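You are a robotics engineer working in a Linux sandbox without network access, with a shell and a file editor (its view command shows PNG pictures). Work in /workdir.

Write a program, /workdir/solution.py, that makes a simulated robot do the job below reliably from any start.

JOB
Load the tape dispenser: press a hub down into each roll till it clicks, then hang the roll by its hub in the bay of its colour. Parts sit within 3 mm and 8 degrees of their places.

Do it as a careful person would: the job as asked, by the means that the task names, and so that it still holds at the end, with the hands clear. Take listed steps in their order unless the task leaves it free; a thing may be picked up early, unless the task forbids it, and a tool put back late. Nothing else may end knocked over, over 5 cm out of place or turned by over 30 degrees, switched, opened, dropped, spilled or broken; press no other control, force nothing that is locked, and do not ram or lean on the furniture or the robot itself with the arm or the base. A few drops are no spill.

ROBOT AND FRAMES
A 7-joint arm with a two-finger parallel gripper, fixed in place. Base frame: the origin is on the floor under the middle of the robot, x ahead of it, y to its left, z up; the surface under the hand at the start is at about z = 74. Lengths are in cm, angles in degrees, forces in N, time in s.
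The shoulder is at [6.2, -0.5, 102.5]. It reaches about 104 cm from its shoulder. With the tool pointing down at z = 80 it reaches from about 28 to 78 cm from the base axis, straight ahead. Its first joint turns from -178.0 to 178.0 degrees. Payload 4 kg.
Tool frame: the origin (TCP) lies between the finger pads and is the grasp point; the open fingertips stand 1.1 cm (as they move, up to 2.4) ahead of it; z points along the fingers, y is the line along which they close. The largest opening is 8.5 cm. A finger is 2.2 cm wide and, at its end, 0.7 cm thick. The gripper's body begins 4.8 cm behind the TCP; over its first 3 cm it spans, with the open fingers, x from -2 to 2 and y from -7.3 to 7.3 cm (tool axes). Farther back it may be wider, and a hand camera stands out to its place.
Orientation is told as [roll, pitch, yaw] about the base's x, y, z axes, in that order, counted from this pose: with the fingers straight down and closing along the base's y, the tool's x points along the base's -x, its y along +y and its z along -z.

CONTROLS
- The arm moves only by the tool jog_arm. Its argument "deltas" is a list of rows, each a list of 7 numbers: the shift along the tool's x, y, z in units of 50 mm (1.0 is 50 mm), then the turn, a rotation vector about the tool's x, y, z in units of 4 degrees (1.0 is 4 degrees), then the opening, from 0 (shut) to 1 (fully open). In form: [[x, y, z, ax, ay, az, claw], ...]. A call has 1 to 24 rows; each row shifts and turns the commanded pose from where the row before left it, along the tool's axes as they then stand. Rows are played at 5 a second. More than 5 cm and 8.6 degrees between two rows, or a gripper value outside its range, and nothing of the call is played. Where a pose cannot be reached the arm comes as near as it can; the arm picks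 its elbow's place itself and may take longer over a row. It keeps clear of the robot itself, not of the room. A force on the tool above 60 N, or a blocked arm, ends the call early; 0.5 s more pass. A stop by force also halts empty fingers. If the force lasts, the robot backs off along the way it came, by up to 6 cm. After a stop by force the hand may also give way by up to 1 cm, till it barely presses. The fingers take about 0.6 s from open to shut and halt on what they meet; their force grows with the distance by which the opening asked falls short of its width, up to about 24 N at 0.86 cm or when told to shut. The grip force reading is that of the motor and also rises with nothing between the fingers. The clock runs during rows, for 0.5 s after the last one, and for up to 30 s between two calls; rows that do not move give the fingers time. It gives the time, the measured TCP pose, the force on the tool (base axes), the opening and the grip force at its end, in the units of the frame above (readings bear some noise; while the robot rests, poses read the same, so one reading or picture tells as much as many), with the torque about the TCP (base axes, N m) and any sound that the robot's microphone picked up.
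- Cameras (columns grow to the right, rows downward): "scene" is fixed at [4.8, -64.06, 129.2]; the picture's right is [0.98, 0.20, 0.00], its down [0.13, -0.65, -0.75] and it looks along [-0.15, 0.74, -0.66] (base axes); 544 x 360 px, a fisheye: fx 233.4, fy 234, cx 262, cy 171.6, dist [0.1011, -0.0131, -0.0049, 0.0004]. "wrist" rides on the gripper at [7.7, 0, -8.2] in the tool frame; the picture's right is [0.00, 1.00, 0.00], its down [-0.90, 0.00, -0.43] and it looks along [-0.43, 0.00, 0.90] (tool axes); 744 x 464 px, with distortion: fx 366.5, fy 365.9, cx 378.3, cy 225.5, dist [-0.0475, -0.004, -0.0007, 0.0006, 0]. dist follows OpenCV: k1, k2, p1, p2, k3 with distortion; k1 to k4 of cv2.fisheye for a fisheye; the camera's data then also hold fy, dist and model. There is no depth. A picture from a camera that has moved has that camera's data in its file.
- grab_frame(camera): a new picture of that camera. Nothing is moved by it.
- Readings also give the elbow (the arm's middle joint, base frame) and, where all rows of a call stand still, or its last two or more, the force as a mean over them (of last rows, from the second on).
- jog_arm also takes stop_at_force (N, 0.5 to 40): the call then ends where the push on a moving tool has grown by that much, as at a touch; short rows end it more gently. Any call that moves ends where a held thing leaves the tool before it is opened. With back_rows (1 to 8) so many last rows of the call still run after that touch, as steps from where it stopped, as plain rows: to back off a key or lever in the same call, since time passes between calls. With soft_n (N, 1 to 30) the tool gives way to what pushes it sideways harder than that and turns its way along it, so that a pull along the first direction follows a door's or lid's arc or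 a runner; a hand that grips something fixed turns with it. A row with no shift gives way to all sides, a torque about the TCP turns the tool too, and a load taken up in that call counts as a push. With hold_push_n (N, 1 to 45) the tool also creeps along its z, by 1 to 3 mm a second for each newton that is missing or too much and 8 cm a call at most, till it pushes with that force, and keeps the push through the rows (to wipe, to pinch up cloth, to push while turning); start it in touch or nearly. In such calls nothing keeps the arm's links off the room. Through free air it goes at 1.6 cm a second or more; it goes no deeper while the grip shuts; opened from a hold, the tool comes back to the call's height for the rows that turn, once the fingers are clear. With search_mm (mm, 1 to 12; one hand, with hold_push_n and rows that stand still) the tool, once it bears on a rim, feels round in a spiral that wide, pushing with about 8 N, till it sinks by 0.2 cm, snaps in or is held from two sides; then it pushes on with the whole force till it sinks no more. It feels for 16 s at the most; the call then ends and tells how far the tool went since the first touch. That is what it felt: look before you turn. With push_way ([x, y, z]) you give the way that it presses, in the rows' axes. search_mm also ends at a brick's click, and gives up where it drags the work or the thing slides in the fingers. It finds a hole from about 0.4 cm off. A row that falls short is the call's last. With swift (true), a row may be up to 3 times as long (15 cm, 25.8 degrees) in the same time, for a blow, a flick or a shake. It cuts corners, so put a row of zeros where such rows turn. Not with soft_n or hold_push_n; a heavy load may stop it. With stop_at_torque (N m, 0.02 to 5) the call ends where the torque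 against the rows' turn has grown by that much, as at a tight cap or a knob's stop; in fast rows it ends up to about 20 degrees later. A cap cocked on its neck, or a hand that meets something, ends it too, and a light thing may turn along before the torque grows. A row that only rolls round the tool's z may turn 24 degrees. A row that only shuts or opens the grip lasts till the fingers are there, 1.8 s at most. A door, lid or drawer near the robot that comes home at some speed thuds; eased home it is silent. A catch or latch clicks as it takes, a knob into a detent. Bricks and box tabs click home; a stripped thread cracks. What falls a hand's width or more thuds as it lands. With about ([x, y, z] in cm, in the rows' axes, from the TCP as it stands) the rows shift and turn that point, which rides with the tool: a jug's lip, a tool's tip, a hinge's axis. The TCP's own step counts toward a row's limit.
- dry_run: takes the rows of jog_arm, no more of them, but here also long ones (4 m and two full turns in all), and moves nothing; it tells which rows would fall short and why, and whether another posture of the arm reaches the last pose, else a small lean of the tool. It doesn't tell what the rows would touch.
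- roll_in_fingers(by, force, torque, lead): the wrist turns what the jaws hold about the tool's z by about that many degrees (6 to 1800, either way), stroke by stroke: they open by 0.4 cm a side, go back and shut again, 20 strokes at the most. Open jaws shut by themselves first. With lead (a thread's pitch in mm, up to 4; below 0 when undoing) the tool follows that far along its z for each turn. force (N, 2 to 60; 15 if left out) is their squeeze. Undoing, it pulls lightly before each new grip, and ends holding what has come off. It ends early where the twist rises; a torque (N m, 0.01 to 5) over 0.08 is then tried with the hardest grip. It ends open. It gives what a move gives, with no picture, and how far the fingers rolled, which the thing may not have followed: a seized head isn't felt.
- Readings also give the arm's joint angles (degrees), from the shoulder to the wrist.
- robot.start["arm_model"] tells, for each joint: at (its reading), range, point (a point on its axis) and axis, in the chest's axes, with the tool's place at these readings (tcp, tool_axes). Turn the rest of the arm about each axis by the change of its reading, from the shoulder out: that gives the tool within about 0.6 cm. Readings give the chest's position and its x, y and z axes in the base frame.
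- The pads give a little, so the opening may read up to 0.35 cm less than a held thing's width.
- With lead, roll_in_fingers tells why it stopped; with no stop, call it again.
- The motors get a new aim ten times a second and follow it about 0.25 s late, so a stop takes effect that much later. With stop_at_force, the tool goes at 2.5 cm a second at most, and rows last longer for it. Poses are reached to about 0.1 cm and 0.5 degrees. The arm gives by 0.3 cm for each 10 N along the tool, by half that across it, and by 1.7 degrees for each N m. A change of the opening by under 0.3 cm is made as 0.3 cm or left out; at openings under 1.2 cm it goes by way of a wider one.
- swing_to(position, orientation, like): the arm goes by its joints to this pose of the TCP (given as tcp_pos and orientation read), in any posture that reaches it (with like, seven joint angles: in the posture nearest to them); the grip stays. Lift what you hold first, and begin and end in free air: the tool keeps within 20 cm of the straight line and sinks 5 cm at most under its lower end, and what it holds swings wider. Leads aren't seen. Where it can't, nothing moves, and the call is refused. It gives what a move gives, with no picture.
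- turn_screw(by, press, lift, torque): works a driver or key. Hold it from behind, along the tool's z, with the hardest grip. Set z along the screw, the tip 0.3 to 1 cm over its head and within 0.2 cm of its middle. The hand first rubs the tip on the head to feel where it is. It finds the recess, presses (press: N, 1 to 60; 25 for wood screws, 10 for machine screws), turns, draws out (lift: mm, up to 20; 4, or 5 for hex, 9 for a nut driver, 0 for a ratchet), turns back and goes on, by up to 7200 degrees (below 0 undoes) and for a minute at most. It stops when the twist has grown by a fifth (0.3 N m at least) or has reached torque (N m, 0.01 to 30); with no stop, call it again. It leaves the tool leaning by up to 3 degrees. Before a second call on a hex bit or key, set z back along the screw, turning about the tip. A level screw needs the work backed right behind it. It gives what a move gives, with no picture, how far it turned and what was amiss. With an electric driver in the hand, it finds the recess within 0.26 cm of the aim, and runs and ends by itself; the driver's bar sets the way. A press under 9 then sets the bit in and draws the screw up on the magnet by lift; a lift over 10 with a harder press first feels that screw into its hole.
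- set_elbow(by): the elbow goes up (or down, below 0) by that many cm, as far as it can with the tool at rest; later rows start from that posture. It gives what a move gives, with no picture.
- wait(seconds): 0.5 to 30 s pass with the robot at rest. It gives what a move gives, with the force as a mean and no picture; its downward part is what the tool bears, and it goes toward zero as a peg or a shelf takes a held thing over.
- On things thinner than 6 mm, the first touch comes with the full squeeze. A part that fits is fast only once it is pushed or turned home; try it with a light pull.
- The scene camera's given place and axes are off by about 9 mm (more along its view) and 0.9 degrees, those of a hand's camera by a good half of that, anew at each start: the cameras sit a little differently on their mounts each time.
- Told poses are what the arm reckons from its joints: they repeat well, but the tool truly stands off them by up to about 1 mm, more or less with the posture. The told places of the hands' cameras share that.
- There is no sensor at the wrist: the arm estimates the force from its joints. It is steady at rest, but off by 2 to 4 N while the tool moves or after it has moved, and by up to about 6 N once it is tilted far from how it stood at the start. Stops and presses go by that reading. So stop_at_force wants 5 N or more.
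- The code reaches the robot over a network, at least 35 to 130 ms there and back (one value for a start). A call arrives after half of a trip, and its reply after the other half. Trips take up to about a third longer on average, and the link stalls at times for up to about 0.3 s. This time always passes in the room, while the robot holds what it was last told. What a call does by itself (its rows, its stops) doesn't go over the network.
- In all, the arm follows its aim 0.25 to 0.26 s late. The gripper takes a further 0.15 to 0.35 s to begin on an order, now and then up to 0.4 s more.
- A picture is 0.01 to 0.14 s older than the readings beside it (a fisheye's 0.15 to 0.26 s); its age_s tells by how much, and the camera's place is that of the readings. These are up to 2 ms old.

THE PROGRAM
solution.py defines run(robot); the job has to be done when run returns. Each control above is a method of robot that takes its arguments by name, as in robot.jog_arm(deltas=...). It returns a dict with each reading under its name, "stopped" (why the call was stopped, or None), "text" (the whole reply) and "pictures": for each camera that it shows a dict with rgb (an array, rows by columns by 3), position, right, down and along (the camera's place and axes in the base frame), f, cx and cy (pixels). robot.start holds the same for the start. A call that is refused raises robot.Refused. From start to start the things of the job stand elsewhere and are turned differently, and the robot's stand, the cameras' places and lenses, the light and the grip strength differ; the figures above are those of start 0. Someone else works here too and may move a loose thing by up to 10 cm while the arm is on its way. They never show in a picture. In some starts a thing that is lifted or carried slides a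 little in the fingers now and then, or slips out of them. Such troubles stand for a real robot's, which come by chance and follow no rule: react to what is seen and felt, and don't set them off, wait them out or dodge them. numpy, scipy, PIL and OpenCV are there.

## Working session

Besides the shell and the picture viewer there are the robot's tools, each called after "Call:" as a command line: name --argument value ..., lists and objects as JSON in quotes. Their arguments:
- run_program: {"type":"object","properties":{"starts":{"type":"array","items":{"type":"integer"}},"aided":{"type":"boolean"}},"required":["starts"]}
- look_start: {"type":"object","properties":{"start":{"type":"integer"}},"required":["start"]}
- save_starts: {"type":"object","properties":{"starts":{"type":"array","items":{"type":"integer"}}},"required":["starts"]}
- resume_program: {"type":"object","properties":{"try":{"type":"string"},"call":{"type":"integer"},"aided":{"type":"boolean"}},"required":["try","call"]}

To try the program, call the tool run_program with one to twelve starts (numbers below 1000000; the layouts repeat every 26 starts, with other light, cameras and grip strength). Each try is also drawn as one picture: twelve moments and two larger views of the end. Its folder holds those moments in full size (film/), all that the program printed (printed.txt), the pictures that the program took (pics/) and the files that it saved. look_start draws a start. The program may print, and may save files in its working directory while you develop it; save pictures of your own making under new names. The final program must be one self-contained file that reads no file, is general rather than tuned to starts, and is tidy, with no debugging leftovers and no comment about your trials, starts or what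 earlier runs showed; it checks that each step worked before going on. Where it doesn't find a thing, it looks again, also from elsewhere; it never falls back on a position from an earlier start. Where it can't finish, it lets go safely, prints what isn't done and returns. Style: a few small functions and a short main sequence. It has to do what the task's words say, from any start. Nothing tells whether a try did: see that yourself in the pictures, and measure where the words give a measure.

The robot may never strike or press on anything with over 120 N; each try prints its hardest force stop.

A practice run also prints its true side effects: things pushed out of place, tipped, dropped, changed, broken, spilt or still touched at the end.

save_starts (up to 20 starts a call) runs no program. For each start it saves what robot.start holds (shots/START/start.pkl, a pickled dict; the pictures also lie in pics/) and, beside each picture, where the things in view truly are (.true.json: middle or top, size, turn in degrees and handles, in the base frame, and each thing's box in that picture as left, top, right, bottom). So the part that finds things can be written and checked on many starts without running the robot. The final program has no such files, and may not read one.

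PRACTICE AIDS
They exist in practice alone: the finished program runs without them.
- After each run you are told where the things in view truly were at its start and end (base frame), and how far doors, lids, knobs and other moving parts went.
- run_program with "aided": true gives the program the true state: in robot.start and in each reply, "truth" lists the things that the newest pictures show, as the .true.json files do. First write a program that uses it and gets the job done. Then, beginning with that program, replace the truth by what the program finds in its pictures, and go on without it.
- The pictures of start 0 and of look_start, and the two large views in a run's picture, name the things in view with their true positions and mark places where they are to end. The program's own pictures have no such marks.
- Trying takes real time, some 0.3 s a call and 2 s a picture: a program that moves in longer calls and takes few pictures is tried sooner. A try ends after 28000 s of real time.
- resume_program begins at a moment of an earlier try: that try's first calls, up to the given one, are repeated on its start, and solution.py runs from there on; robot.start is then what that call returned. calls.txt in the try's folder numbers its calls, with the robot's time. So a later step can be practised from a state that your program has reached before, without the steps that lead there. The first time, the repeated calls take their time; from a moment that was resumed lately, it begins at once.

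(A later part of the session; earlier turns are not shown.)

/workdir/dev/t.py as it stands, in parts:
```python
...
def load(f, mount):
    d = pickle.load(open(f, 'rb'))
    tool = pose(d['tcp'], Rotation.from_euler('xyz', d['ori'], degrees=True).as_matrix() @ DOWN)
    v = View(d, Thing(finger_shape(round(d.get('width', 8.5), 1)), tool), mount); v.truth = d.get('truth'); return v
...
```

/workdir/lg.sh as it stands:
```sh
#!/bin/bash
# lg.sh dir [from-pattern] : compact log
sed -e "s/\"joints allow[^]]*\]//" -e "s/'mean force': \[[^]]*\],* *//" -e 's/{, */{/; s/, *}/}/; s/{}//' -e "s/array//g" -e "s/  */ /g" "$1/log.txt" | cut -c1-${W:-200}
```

View /workdir/start0/pics/000_scene.png

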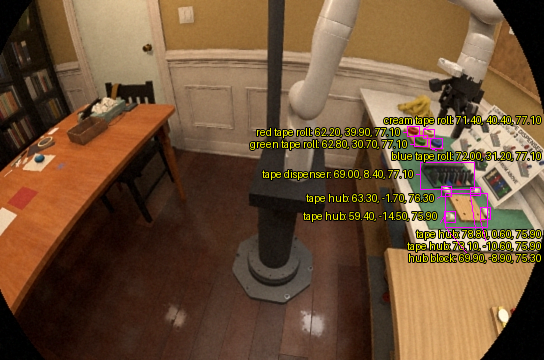

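```bash
cd /workdir; for d in runs/017*; do echo $d; grep -c . $d/log.txt; grep -E "SETBACK|END" $d/log.txt | head -8; done; ./lg.sh runs/017_start131 | grep -B14 -A3 SETBACK | head -40
```

```text
runs/017_start130
660
[866] END 141.526119557
runs/017_start131
525
[416] SETBACK a thing is not where it should be
[643] END 74.318223042
runs/017_start133
605
[801] END 127.114188863
runs/017_start135
604
[798] END 134.396675366
runs/017_start137
656
[864] END 147.23471398
runs/017_start138
875
[355] SETBACK a hub does not stand straight in its roll
[408] SETBACK the fingers did not close on the part
[740] SETBACK a thing is not where it should be
[1412] SETBACK a thing is not where it should be
[1412] END 421.273651442
runs/017_start139
635
[882] END 131.817773948
runs/017_start140
602
[788] END 133.833769525
[406] off [-0.05 0.02 -0.07] 0.2
[408] #172 jog 2 [62.47, 24.32, 81.19] F [1.1, -0.5, 1.1] w 1.77 
[408] > back_off
[410] #173 jog 7 [62.54, 24.35, 88.2] F [1.5, -0.2, 0.4] w 1.77 
[410] off [-0.05 0.02 -0.07] 0.5
[410] < press_home 1.0
[410] > hang green
[410] > transfer
[410] move w5.6 merit 3.8 lean -40 [60.53 -2.15 78.74]
[410] > take
[412] #174 jog 2 [62.58, 24.34, 88.13] F [1.6, -0.2, 0.3] w 7.05 
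[416] look 39 #176 [40. 68. 1. 37. 33. 96. 58.]
[416] fit LOADED_ROLL view 39 share 0.44 [62.5 24.21 77.16] [ 0. -0. 1.] moved [-0.3 -0.2 -0. ] 0.0 ('err', ([ 0.1 , -0.09, -0.24]))
[416] fit LOADED_ROLL view 39 share 0.35 [62.47 24.46 77.22] [ 0.02 -0.07 1. ] moved [-0.33 0.05 0.06] 4.3 ('err', ([ 0.07, 0.16, -0.18]))
[416] SETBACK a thing is not where it should be
[416] > back_off
[416] > survey
[418] #177 jog 2 [62.67, 25.03, 85.82] F [0.1, -0.7, 1.1] w 8.53 
```

```bash
cd /workdir; cat dev/m.py; ls runs/017_start131/f039*; python dev/m.py runs/017_start131 39; ./lg.sh runs/017_start131 | grep -B48 SETBACK | head -36
```

```text
import sys, glob, cv2, numpy as np
d = sys.argv[1]; ims = []
for a in sys.argv[2:]:
    if ':' in a: d, a = 'runs/' + a.split(':')[0], a.split(':')[1]
    v, _, k = a.partition('.')
    f = sorted(glob.glob(f'{d}/f{int(v):03}_*.jpg'), key=lambda f: int(f.split('_')[-1][:-4]))[int(k or 0)]
    im = cv2.imread(f); m = (im[..., 0] > 150) & (im[..., 2] > 150) & (im[..., 1] < im[..., 2] - 70) & (im[..., 1] < im[..., 0] - 70)
    ys, xs = np.nonzero(m); c = (int(np.median(xs)), int(np.median(ys))) if len(xs) else (372, 280); r = 100
    im = cv2.copyMakeBorder(im, r, r, r, r, 0)[c[1]:c[1] + 2 * r, c[0]:c[0] + 2 * r]
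    im = cv2.resize(im, None, fx=1.6, fy=1.6, interpolation=cv2.INTER_CUBIC); cv2.putText(im, d[-3:] + ' ' + a, (4, 16), 0, .5, (0, 255, 255), 1); ims.append(im)
n = 4; ims += [0 * ims[0]] * (-len(ims) % n)
cv2.imwrite('/tmp/o.jpg', np.vstack([np.hstack(ims[i:i + n]) for i in range(0, len(ims), n)]))
runs/017_start131/f039_45.jpg
runs/017_start131/f039_46.jpg
[369] held HUB view 36 seen 75/75/100 share 0.69 shift [ 0.06 -0. -0.03] 0.2 ('err', ([-0.09, 0.03, 0.02]))
[370] #156 jog 1 [61.36, 24.35, 83.31] F [-4.9, -0.7, 0.4] w 3.04 
[370] off [0.02 0.07 0.02] 0.4
[375] #157 jog 20 8 [61.25, 24.32, 80.36] F [-4.2, 0.1, 1.0] w 3.04 
[375] off [-0.09 0.04 0.07] 0.4
[375] < lower_held 0.07
[375] look 37 #158 [ 43. 61. 1. 121. -42. -70. -2.]
[375] fit HUB view 37 share 0.66 [62.74 24.32 78.28] [-0.01 0. 1. ] moved [ 0.06 -0.04 -0.05] 0.0 ('err', ([-0.06, 0.02, -0.02]))
[375] held HUB view 37 seen 61/75/101 share 0.67 shift [-0.06 0.03 0.15] 1.0 ('err', ([ 0. , 0.02, -0.08]))
[375] < seat 1.0
[376] #159 jog 2 [61.25, 24.33, 80.36] F [-4.4, 0.2, 1.1] w 4.21 
[376] > back_off
[378] #160 jog 7 [61.23, 24.27, 87.31] F [-2.9, -1.0, 1.3] w 4.21 
[378] off [-0.11 -0.01 0.02] 0.4
[378] < deliver 1.0
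[378] < transfer 1.0
[378] > press_home
[380] #161 jog 2 [61.23, 24.27, 87.3] F [-3.6, -0.7, 0.7] w 1.8 
[391] look 38 #165 [23. 59. 1. 42. -2. 89. -2.]
[391] fit ROLL_BLOCK view 38 share 0.74 [67.48 28.92 74.61] [0. 0. 1.] moved [-0.01 0.05 0. ] 0.0 ('err', ([-0.02, 0.12, -0.79]))
[391] fit ROLL view 38 share 0.80 [62.8 24.38 77.16] [-0. -0. 1.] moved [0.03 0.06 0. ] 0.0 ('err', ([-0. , 0.08, 0.06]))
[391] fit HUB view 38 share 0.72 [62.8 24.4 77.38] [-0. -0. 1.] moved [0.03 0.08 0.02] 0.0 ('err', ([-0. , 0.1 , 0.08]))
[391] > lower 6
[393] #166 jog 8 12 [62.52, 24.32, 84.46] F [0.9, -0.5, 1.4] w 1.8 
[393] off [-0.07 0.01 -0.01] 0.3
[398] #167 jog 22 6 [62.61, 24.38, 81.28] F [0.8, -0.8, 0.6] w 1.8 
[398] off [0.02 0.07 0.01] 0.3
[398] < lower 0.01
[400] #168 jog 2 [62.61, 24.39, 81.29] F [0.5, -0.8, 0.9] w 0.81 
[400] #169 jog 1 [62.69, 24.39, 81.29] F [1.1, -1.7, 1.7] w 0.81 
[400] off [0.1 0.06 0.02] 0.3
[406] #170 jog 24 30 [62.79, 24.4, 80.92] F [-0.5, 0.4, 3.6] w 0.81 {'stopped': 'stopped in row 23: the force on the tool changed by as much as was asked; the commanded po', 'heard': 'snap'}
[406] off [0.2 0.07 2.45] 0.4
[406] #171 jog 1 [62.54, 24.35, 81.2] F [2.4, -0.9, 1.4] w 0.81 
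[406] off [-0.05 0.02 -0.07] 0.2
[408] #172 jog 2 [62.47, 24.32, 81.19] F [1.1, -0.5, 1.1] w 1.77 
```

View /workdir/runs/017_start131/f039_45.jpg

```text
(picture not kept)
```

```bash
cd /workdir; grep -h "fit LOADED_ROLL" runs/017*/log.txt | sed -e 's/array//g; s/  */ /g' | cut -c1-150 | head -50; python - <<'E'
import pickle
d=pickle.load(open('runs/017_start131/v039.pk','rb'))
for t in d['truth']:
    if 'roll' in t['name'] or 'hub' in t['name']: print({k:v for k,v in t.items() if k in('name','centre','tilt','size')})
E
```

```text
[566] fit LOADED_ROLL view 55 share 0.83 [62.33 39.87 77.16] [-0. -0. 1.] moved [ 0.14 0.02 -0. ] 0.0 ('err', ([0.03, 0.07, 0.06]))
[586] fit LOADED_ROLL view 56 share 0.77 [71.96 7.18 85.83] [-0.98 -0.18 -0. ] moved [ 0.08 -0.01 0.01] 0.0 ('err', ([-0.04, 0.08, 0.03]))
[589] fit LOADED_ROLL view 57 share 0.87 [71.85 7.21 81.76] [-0.98 -0.18 0. ] moved [-0.05 0. 0.07] 0.0 ('err', ([-0.05, 0.11, 0.06]))
[603] fit LOADED_ROLL view 58 share 0.87 [71.86 7.17 78.8 ] [-0.98 -0.18 -0.01] moved [-0.04 -0.02 0.04] 0.3 ('err', ([-0.04, 0.07, -0. ]))
[624] fit LOADED_ROLL view 62 share 0.83 [71.97 31.26 77.16] [-0. -0. 1.] moved [ 0.03 -0.02 -0. ] 0.0 ('err', ([-0.03, 0.06, 0.06]))
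[644] fit LOADED_ROLL view 63 share 0.84 [66.67 6.18 85.72] [-0.98 -0.18 -0. ] moved [0.1 0. 0.05] 0.0 ('err', ([-0.03, 0.08, 0.02]))
[647] fit LOADED_ROLL view 64 share 0.85 [66.6 6.23 81.76] [-0.98 -0.18 -0. ] moved [0.04 0.04 0.04] 0.0 ('err', ([-0. , 0.13, -0.04]))
[660] fit LOADED_ROLL view 65 share 0.84 [66.51 6.16 78.74] [-0.98 -0.18 0. ] moved [-0.08 -0.06 -0.02] 0.2 ('err', ([-0.09, 0.06, -0.06]))
[666] fit LOADED_ROLL view 66 share 0.78 [71.21 40.52 77.16] [-0. -0. 1.] moved [-0.14 0.06 -0. ] 0.0 ('err', ([-0.09, 0.12, 0.06]))
[689] fit LOADED_ROLL view 67 share 0.80 [77.21 8.22 85.7 ] [-0.98 -0.18 -0. ] moved [-0.01 0.06 -0.12] 0.0 ('err', ([-0.09, 0.12, -0. ]))
[692] fit LOADED_ROLL view 68 share 0.68 [77.24 8.08 81.77] [-0.98 -0.18 -0. ] moved [ 0.04 -0.04 0.03] 0.0 ('err', ([-0.06, 0.18, -0.03]))
[710] fit LOADED_ROLL view 69 share 0.75 [77.19 8.18 78.84] [-0.98 -0.18 -0.01] moved [-0.03 0.02 0.08] 0.4 ('err', ([-0.01, 0.08, 0.04]))
[808] fit LOADED_ROLL view 78 share 0.84 [62.82 30.64 77.16] [-0. -0. 1.] moved [ 0.03 -0.05 -0. ] 0.0 ('err', ([0.02, 0.04, 0.06]))
[830] fit LOADED_ROLL view 79 share 0.86 [61.38 5.25 85.76] [-0.98 -0.18 -0. ] moved [ 0.08 0. -0.02] 0.0 ('err', ([-0.02, 0.15, -0.04]))
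[833] fit LOADED_ROLL view 80 share 0.86 [61.28 5.19 81.72] [-0.98 -0.18 -0. ] moved [-0.02 -0.02 0.02] 0.0 ('err', ([-0.02, 0.09, 0.02]))
[846] fit LOADED_ROLL view 81 share 0.87 [61.29 5.25 78.8 ] [-0.98 -0.18 -0.01] moved [0.01 0. 0.04] 0.4 ('err', ([-0.01, 0.05, -0. ]))
[416] fit LOADED_ROLL view 39 share 0.44 [62.5 24.21 77.16] [ 0. -0. 1.] moved [-0.3 -0.2 -0. ] 0.0 ('err', ([ 0.1 , -0.09, -0.24]))
[416] fit LOADED_ROLL view 39 share 0.35 [62.47 24.46 77.22] [ 0.02 -0.07 1. ] moved [-0.33 0.05 0.06] 4.3 ('err', ([ 0.07, 0.16, -0.18]))
[444] fit LOADED_ROLL view 46 share 0.34 [62.63 24.19 77.17] [ 0. -0. 1.] moved [ 0.18 -0.11 0. ] 0.0 ('err', ([ 0.23, -0.11, -0.23]))
[444] fit LOADED_ROLL view 46 share 0.83 [62.36 24.37 77.38] [ 0.09 -0.01 1. ] moved [-0.09 0.07 0.21] 5.2 ('err', ([-0.04, 0.07, -0.02]))
[467] fit LOADED_ROLL view 47 share 0.87 [60.59 -2.09 85.72] [-0.99 -0.14 -0. ] moved [ 0.1 0.06 -0.01] 0.0 ('err', ([-0.01, 0.11, 0.02]))
[469] fit LOADED_ROLL view 48 share 0.87 [60.57 -2.2 81.76] [-0.99 -0.13 0. ] moved [ 0.01 -0.04 -0.01] 0.0 ('err', ([-0.03, -0. , 0.06]))
[483] fit LOADED_ROLL view 49 share 0.87 [60.57 -2.14 78.88] [-0.99 -0.14 0. ] moved [ 0.02 -0.01 0.14] 0.1 ('err', ([-0.03, 0.06, 0.08]))
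[489] fit LOADED_ROLL view 50 share 0.85 [62.84 33.59 77.17] [0. 0. 1.] moved [-0.03 -0.04 0. ] 0.0 ('err', ([-0.06, -0.01, 0.07]))
[510] fit LOADED_ROLL view 51 share 0.83 [71.22 -0.67 85.63] [-0.99 -0.14 0. ] moved [-0.05 0.02 -0.12] 0.0 ('err', ([-0.08, 0.03, 0.03]))
[513] fit LOADED_ROLL view 52 share 0.85 [71.21 -0.66 81.78] [-0.99 -0.14 0. ] moved [ 0.02 -0.02 0.05] 0.0 ('err', ([ 0.01, 0.04, -0.02]))
[530] fit LOADED_ROLL view 53 share 0.88 [71.22 -0.7 78.84] [-0.99 -0.14 0. ] moved [-0.03 -0.05 0.1 ] 0.2 ('err', ([0.02, 0.1 , 0.04]))
[537] fit LOADED_ROLL view 54 share 0.84 [71.7 24.17 77.17] [ 0. -0. 1.] moved [-0.06 -0.02 0. ] 0.0 ('err', ([-0.1 , 0.07, 0.07]))
[556] fit LOADED_ROLL view 55 share 0.80 [65.91 -1.38 85.69] [-0.99 -0.14 0. ] moved [-0.01 -0.01 -0.07] 0.0 ('err', ([ 0.01, 0.02, -0.01]))
[559] fit LOADED_ROLL view 56 share 0.80 [65.77 -1.45 81.69] [-0.99 -0.14 -0. ] moved [-0.03 0.01 -0.02] 0.0 ('err', ([-0.03, 0.05, -0.01]))
[576] fit LOADED_ROLL view 57 share 0.83 [65.97 -1.45 78.88] [-0.99 -0.14 -0. ] moved [ 0.08 -0.06 0.14] 0.2 ('err', ([-0.03, 0.05, 0.08]))
[582] fit LOADED_ROLL view 58 share 0.82 [71.91 33.26 77.16] [-0. -0. 1.] moved [-0.05 -0.04 -0. ] 0.0 ('err', ([-0.09, 0.06, 0.06]))
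[602] fit LOADED_ROLL view 59 share 0.84 [76.52 0.07 85.64] [-0.99 -0.14 -0. ] moved [-0.09 -0.01 -0.12] 0.0 ('err', ([0.02, 0.07, 0.04]))
[605] fit LOADED_ROLL view 60 share 0.78 [76.54 0.03 81.67] [-0.99 -0.14 -0. ] moved [-0.02 -0. 0. ] 0.0 ('err', ([-0.06, 0.03, 0.07]))
[623] fit LOADED_ROLL view 61 share 0.77 [76.69 0.01 78.89] [-0.99 -0.13 -0. ] moved [ 0.1 -0.08 0.15] 0.5 ('err', ([-0.01, 0.01, 0.09]))
[609] fit LOADED_ROLL view 54 share 0.93 [55.1 25.59 77.16] [ 0. -0. 1.] moved [-0.3 -0.09 0. ] 0.0 ('err', ([-0. , -0.01, 0.06]))
[632] fit LOADED_ROLL view 55 share 0.82 [65.19 -0.34 85.94] [-0. -1. 0.] moved [0.05 0.08 0.07] 0.0 ('err', ([ 0.09, -0.04, 0.04]))
[636] fit LOADED_ROLL view 56 share 0.83 [65.06 -0.48 81.85] [-0. -1. 0.] moved [-0.01 -0.01 -0.01] 0.0 ('err', ([ 0.06, -0.08, 0.05]))
[652] fit LOADED_ROLL view 57 share 0.81 [65.08 -0.43 78.8 ] [-0. -1. 0.] moved [-0.04 0.03 0.01] 0.3 ('err', ([-0.02, 0.07, 0. ]))
[659] fit LOADED_ROLL view 58 share 0.85 [55.24 34.8 77.16] [-0. 0. 1.] moved [-0.36 -0.14 0. ] 0.0 ('err', ([-0.06, -0. , 0.06]))
[679] fit LOADED_ROLL view 59 share 0.83 [65.27 10.13 85.59] [-0. -1. 0.] moved [ 0.06 -0.15 -0.16] 0.0 ('err', ([0.07, 0.03, 0.09]))
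[682] fit LOADED_ROLL view 60 share 0.79 [65.19 10.29 81.77] [-0.01 -1. -0. ] moved [ 0.01 -0. 0.01] 0.0 ('err', ([ 0.09, -0.01, 0.07]))
[696] fit LOADED_ROLL view 61 share 0.86 [65.14 10.44 78.82] [-0.01 -1. -0.02] moved [-0.05 0.09 0.03] 1.2 ('err', ([-0.06, 0.14, 0.02]))
[702] fit LOADED_ROLL view 62 share 0.88 [64.32 25.51 77.16] [0. 0. 1.] moved [-0.54 -0.17 0. ] 0.0 ('err', ([-0.08, 0.01, 0.06]))
[722] fit LOADED_ROLL view 63 share 0.78 [65.19 4.79 85.73] [-0.01 -1. 0. ] moved [ 0.04 -0.11 -0.03] 0.0 ('err', ([ 0.09, -0.01, 0.03]))
[724] fit LOADED_ROLL view 64 share 0.81 [65.16 4.91 81.67] [-0.01 -1. 0. ] moved [ 0.02 -0.02 -0.02] 0.0 ('err', ([0.06, 0.01, 0.07]))
[738] fit LOADED_ROLL view 65 share 0.87 [65.13 4.92 78.69] [-0.01 -1. -0. ] moved [-0.03 -0.02 -0.1 ] 0.2 ('err', ([ 0.03, 0.02, -0.11]))
[744] fit LOADED_ROLL view 66 share 0.87 [64.43 34.73 77.15] [ 0. -0. 1.] moved [-0.47 -0.07 0. ] 0.0 ('err', ([-0.07, 0.03, 0.05]))
[764] fit LOADED_ROLL view 67 share 0.85 [65.15 15.66 85.74] [0. 1. 0.] moved [-0.09 -0.02 -0.04] 0.0 ('err', ([-0.15, 0.06, 0.04]))
[766] fit LOADED_ROLL view 68 share 0.84 [65.24 15.7 81.71] [ 0.01 1. -0. ] moved [ 0. 0.01 -0.06] 0.0 ('err', ([-0.06, 0. , 0.01]))
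{'name': 'cream tape roll', 'centre': [72.0, 33.2, 77.1], 'size': [5.6, 5.6, 1.9], 'tilt': 0}
{'name': 'red tape roll', 'centre': [62.9, 33.6, 77.1], 'size': [5.6, 5.6, 1.9], 'tilt': 0}
{'name': 'blue tape roll', 'centre': [71.8, 24.1, 77.1], 'size': [5.6, 5.6, 1.9], 'tilt': 0}
{'name': 'green tape roll', 'centre': [62.4, 24.3, 77.4], 'size': [5.6, 5.6, 1.9], 'tilt': 5}
{'name': 'tape hub', 'centre': [72.0, 33.2, 77.1], 'size': [3.1, 3.1, 4.5], 'tilt': 0}
{'name': 'tape hub', 'centre': [62.4, 24.3, 77.4], 'size': [3.1, 3.1, 4.5], 'tilt': 5}
{'name': 'tape hub', 'centre': [62.9, 33.6, 77.1], 'size': [3.1, 3.1, 4.5], 'tilt': 0}
{'name': 'tape hub', 'centre': [71.8, 24.1, 77.1], 'size': [3.1, 3.1, 4.5], 'tilt': 0}
{'name': 'roll block', 'centre': [67.4, 28.8, 75.4], 'size': [16.0, 16.0, 1.6], 'tilt': 0}
{'name': 'hub block', 'centre': [66.7, -15.7, 75.3], 'size': [12.0, 12.0, 1.4], 'tilt': 0}
```

```bash
cd /workdir; W=170 ./lg.sh runs/017_start138 | awk -F'[][]' '$2>408' | grep -E "fit|survey \{'cream|survey \[" | grep -v "ROLL_BLOCK" | cut -c1-175 | head -60
```

```text
[431] survey {'cream': ([44.7, -33.9, 78.5], 86, 0.59, True), 'red': ([58.0, 37.5, 77.2], 0, 0.93, True), 'blue': ([66.7, 27.8, 77.2], 0, 0.91, True), 'green': ([57.5, 28
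[431] survey [([62.2, -15.3, 77.3], 0, 0.72), ([67.8, 36.7, 78.3], 141, 0.45)]
[470] fit ROLL view 51 share 0.39 [ 44.05 -32.86 78.67] [0. 0.99 0.17] moved [ 0.06 0.02 -0.2 ] 4.4 ('err', ([-12.85, 20.84, 2.47]))
[482] fit HUB view 52 share 0.75 [ 62.19 -15.3 77.26] [-0. -0. 1.] moved [ 0.01 0.04 -0. ] 0.0 ('err', ([ 0.09, -0.1 , 0.06]))
[496] fit HUB view 53 share 0.79 [57.51 28.4 85.78] [0. 0. 1.] moved [ 0.03 -0.01 0.12] 0.0 ('err', ([ 0.11, 0. , -0.02]))
[496] fit ROLL view 53 share 0.80 [57.46 28.4 77.15] [-0. 0. 1.] moved [-0.01 -0.02 -0. ] 0.0 ('err', ([ 0.16, -0. , 0.05]))
[499] fit HUB view 54 share 0.79 [57.47 28.4 81.61] [0. 0. 1.] moved [-0.05 -0. 0.01] 0.0 ('err', ([ 0.07, -0.1 , 0.01]))
[505] fit HUB view 55 share 0.73 [57.51 28.45 77.96] [0. 0. 1.] moved [ 0.04 0. -0.01] 0.0 ('err', ([ 0.11, -0.05, -0.04]))
[513] fit ROLL view 56 share 0.84 [57.52 28.48 77.15] [-0. 0. 1.] moved [ 0.06 0.06 -0. ] 0.0 ('err', ([ 0.12, -0.02, 0.05]))
[513] fit HUB view 56 share 0.68 [57.57 28.54 77.33] [-0. 0. 1.] moved [ 0.11 0.12 -0.03] 0.0 ('err', ([0.17, 0.04, 0.03]))
[538] fit LOADED_ROLL view 57 share 0.79 [57.29 28.44 77.16] [ 0. -0. 1.] moved [-0.19 0.01 -0. ] 0.0 ('err', ([0.09, 0.04, 0.06]))
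[556] fit LOADED_ROLL view 58 share 0.86 [65.13 1.81 85.76] [-0.07 -1. -0.01] moved [ 0.05 0.08 -0.01] 0.0 ('err', ([ 0.03, -0.09, 0.06]))
[556] fit DISPENSER view 58 share 0.77 [63.92 9.92 74.65] [-0. 0. 1.] moved [ 0.01 -0.02 -0. ] 0.0 ('err', ([ 0.12, -0.08, -2.45]))
[559] fit LOADED_ROLL view 59 share 0.90 [65.11 1.76 81.78] [-0.07 -1. -0. ] moved [-0.02 0.04 -0.02] 0.0 ('err', ([ 0.11, -0.14, -0.02]))
[577] fit LOADED_ROLL view 60 share 0.85 [65.18 1.68 78.76] [-0.07 -1. 0. ] moved [ 0.06 -0.05 -0.04] 0.1 ('err', ([ 0.08, -0.12, -0.04]))
[583] fit LOADED_ROLL view 61 share 0.87 [58. 37.43 77.17] [-0. 0. 1.] moved [-0.01 -0.06 0. ] 0.0 ('err', ([ 0.1 , -0.07, 0.07]))
[604] fit LOADED_ROLL view 62 share 0.81 [65.91 12.46 85.76] [-0.08 -1. 0. ] moved [0.04 0.01 0.03] 0.0 ('err', ([ 0.11, -0.14, 0.06]))
[604] fit DISPENSER view 62 share 0.66 [63.92 9.88 74.65] [-0. 0. 1.] moved [ 0. -0.06 -0. ] 0.0 ('err', ([ 0.12, -0.12, -2.45]))
[607] fit LOADED_ROLL view 63 share 0.83 [65.92 12.46 81.69] [-0.08 -1. 0. ] moved [-0.06 -0.03 -0.06] 0.0 ('err', ([ 0.02, -0.14, -0.01]))
[621] fit LOADED_ROLL view 64 share 0.83 [65.99 12.59 78.76] [-0.07 -1. 0. ] moved [ 0.08 0.09 -0.04] 0.3 ('err', ([ 0.09, -0.11, -0.04]))
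[627] fit LOADED_ROLL view 65 share 0.90 [66.62 27.77 77.16] [-0. 0. 1.] moved [-0.06 -0.05 0. ] 0.0 ('err', ([ 0.12, -0.13, 0.06]))
[649] fit LOADED_ROLL view 66 share 0.78 [65.49 7. 85.62] [-0.07 -1. 0. ] moved [ 0.03 -0.11 -0.19] 0.0 ('err', ([ 0.09, -0.2 , 0.02]))
[649] fit DISPENSER view 66 share 0.62 [63.94 9.89 74.64] [-0. 0. 1.] moved [ 0.02 -0.06 -0. ] 0.0 ('err', ([ 0.14, -0.11, -2.46]))
[652] fit LOADED_ROLL view 67 share 0.79 [65.52 7.09 81.81] [-0.07 -1. 0. ] moved [-0.02 0. 0.02] 0.0 ('err', ([ 0.12, -0.21, 0.01]))
[669] fit LOADED_ROLL view 68 share 0.89 [65.57 7.06 78.73] [-0.07 -1. 0. ] moved [ 0.05 -0.06 -0.07] 0.2 ('err', ([ 0.17, -0.04, -0.07]))
[690] survey {'cream': ([55.2, -12.1, 79.3], 70, 0.55, True), 'red': ([65.9, 12.6, 78.8], 90, 0.87, True), 'blue': ([65.5, 7.1, 78.8], 91, 0.87, True), 'green': ([65.2, 1
[690] survey [([68.1, 36.2, 78.2], 137, 0.45), ([65.7, 51.9, 76.0], 140, 0.42)]
[724] fit ROLL view 77 share 0.44 [ 54.54 -10.78 79.02] [-0.99 0.07 0.12] moved [-0.03 1.62 -0.32] 2.6 ('err', ([-4.56, 0.92, 3.72]))
[740] fit ROLL view 78 share 0.27 [ 54.54 -11.08 79.02] [-0.99 0.11 0.12] moved [-0. -0.3 0. ] 2.2 ('err', ([-4.56, 0.62, 3.72]))
[740] fit ROLL view 78 share 0.29 [ 54.46 -11.08 79.11] [-0.99 0.11 0.11] moved [-0.09 -0.3 0.09] 2.5 ('err', ([-4.64, 0.62, 3.81]))
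[768] survey {'cream': ([59.3, -32.9, 75.1], 107, 0.73, True), 'red': ([65.9, 12.6, 78.8], 90, 0.85, True), 'blue': ([65.5, 7.1, 78.8], 90, 0.87, True), 'green': ([65.2, 
[768] survey [([67.9, 36.2, 78.1], 135, 0.45)]
[800] fit ROLL view 87 share 0.43 [ 58.07 -32.42 74.76] [0. 0.94 0.35] moved [-0.6 0.31 -0.73] 1.5 ('err', ([ -1.03, -20.72, -0.54]))
[834] survey {'cream': ([54.8, -8.0, 77.3], 109, 0.53, True), 'red': ([65.9, 12.6, 78.8], 90, 0.86, True), 'blue': ([65.6, 7.1, 78.8], 91, 0.84, True), 'green': ([65.2, 1
[834] survey [([68.1, 36.0, 78.1], 136, 0.46), ([35.8, -29.3, 75.1], 78, 0.41)]
[872] fit ROLL view 96 share 0.54 [54.45 -8.39 76.57] [-0.98 0.07 0.17] moved [ 0.05 0.85 -0.29] 2.0 ('err', ([-4.65, 3.31, 1.27]))
[909] survey {'cream': ([45.7, -34.0, 79.0], 67, 0.64, True), 'red': ([65.9, 12.6, 78.8], 90, 0.85, True), 'blue': ([65.5, 7.0, 78.8], 90, 0.87, True), 'green': ([65.2, 1
[909] survey [([68.1, 36.1, 78.1], 138, 0.43), ([65.7, 52.0, 75.8], 141, 0.4)]
[940] fit ROLL view 105 share 0.40 [ 44.26 -32.87 78.76] [0. 0.99 0.17] moved [-2.02 0.08 -0.22] 4.3 ('err', ([-12.64, 20.83, 2.56]))
[964] survey {'cream': ([67.8, 35.6, 77.4], 4, 0.51, True), 'red': ([65.9, 12.6, 78.8], 90, 0.89, True), 'blue': ([65.5, 7.1, 78.8], 91, 0.84, True), 'green': ([65.2, 1.7
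[964] survey [([34.3, 51.3, 76.0], 138, 0.55), ([67.8, 36.5, 79.7], 78, 0.45)]
[1002] fit ROLL view 112 share 0.53 [67.75 35.56 77.38] [0.04 0.07 1. ] moved [-0.09 -0.06 -0. ] 1.7 ('err', ([-0.05, -0.44, 0.28]))
[1021] fit ROLL view 113 share 0.47 [57.01 28.37 83.9 ] [0. 0. 1.] moved [-0.45 0.04 -0.42] 0.0 ('err', ([ 0.01, -0.03, -0.2 ]))
[1021] fit ROLL view 113 share 0.54 [57.06 28.35 84.09] [ 0.11 -0. 0.99] moved [-0.14 0.02 -0.11] 0.4 ('err', ([ 0.06, -0.05, -0.01]))
[1024] fit ROLL view 114 share 0.44 [57.5 28.33 80.22] [0. 0. 1.] moved [-0.03 -0.03 -0.01] 0.0 ('err', ([-0. , -0.07, -0.28]))
[1024] fit ROLL view 114 share 0.58 [57.6 28.34 80.45] [ 0.1 -0.01 1. ] moved [ 0. -0.02 0.03] 0.9 ('err', ([ 0.1 , -0.06, -0.05]))
[1030] fit ROLL view 115 share 0.58 [57.55 28.38 77.16] [0. 0. 1.] moved [-0. -0. -0.04] 0.0 ('err', ([-0.05, -0.02, -0.34]))
[1045] fit HUB view 118 share 0.26 [33.07 50.42 75.93] [-1. 0.01 -0.1 ] moved [-1.71 -0.27 0.31] 169.4 ('err', ([-24.53, 22.02, -1.17]))
[1056] fit HUB view 121 share 0.32 [68.82 36.51 79.99] [ 0.03 -0.14 0.99] moved [ 0.01 0.04 -0.06] 2.7 ('err', ([6.62, 3.81, 4.59]))
[1081] survey {'cream': ([57.7, 28.4, 77.2], 0, 0.8, True), 'red': ([65.9, 12.6, 78.8], 90, 0.85, True), 'blue': ([65.6, 7.0, 78.8], 90, 0.87, True), 'green': ([65.2, 1.7
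[1081] survey [([57.7, 28.4, 77.4], 0, 0.53), ([57.4, 27.9, 79.6], 81, 0.42), ([62.3, 18.3, 77.4], 139, 0.36)]
[1114] survey {'cream': ([57.7, 28.4, 77.2], 0, 0.81, True), 'red': ([65.9, 12.6, 78.8], 90, 0.84, True), 'blue': ([65.5, 7.1, 78.8], 90, 0.87, True), 'green': ([65.2, 1.
[1114] survey [([57.7, 28.4, 77.4], 0, 0.52), ([56.9, 27.5, 80.2], 139, 0.45), ([65.7, 52.3, 75.4], 81, 0.41)]
[1146] survey {'cream': ([57.7, 28.4, 77.2], 0, 0.79, True), 'red': ([65.9, 12.6, 78.7], 90, 0.86, True), 'blue': ([65.5, 7.0, 78.8], 90, 0.86, True), 'green': ([65.2, 1.
[1146] survey [([57.7, 28.3, 77.4], 0, 0.51), ([57.5, 27.7, 80.1], 141, 0.41)]
[1178] survey {'cream': ([57.8, 28.4, 77.2], 0, 0.81, True), 'red': ([65.9, 12.6, 78.8], 90, 0.85, True), 'blue': ([65.5, 7.0, 78.8], 89, 0.86, True), 'green': ([65.2, 1.
[1178] survey [([57.7, 28.4, 77.4], 0, 0.52), ([57.4, 27.9, 80.0], 138, 0.41)]
[1211] survey {'cream': ([57.7, 28.4, 77.2], 0, 0.82, True), 'red': ([65.9, 12.6, 78.8], 91, 0.88, True), 'blue': ([65.5, 7.0, 78.8], 90, 0.85, True), 'green': ([65.2, 1.
[1211] survey [([57.7, 28.4, 77.4], 0, 0.54), ([57.5, 27.7, 80.1], 138, 0.43)]
[1245] survey {'cream': ([57.8, 28.4, 77.2], 0, 0.79, True), 'red': ([65.9, 12.6, 78.8], 90, 0.89, True), 'blue': ([65.5, 7.1, 78.8], 91, 0.84, True), 'green': ([65.2, 1.
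```

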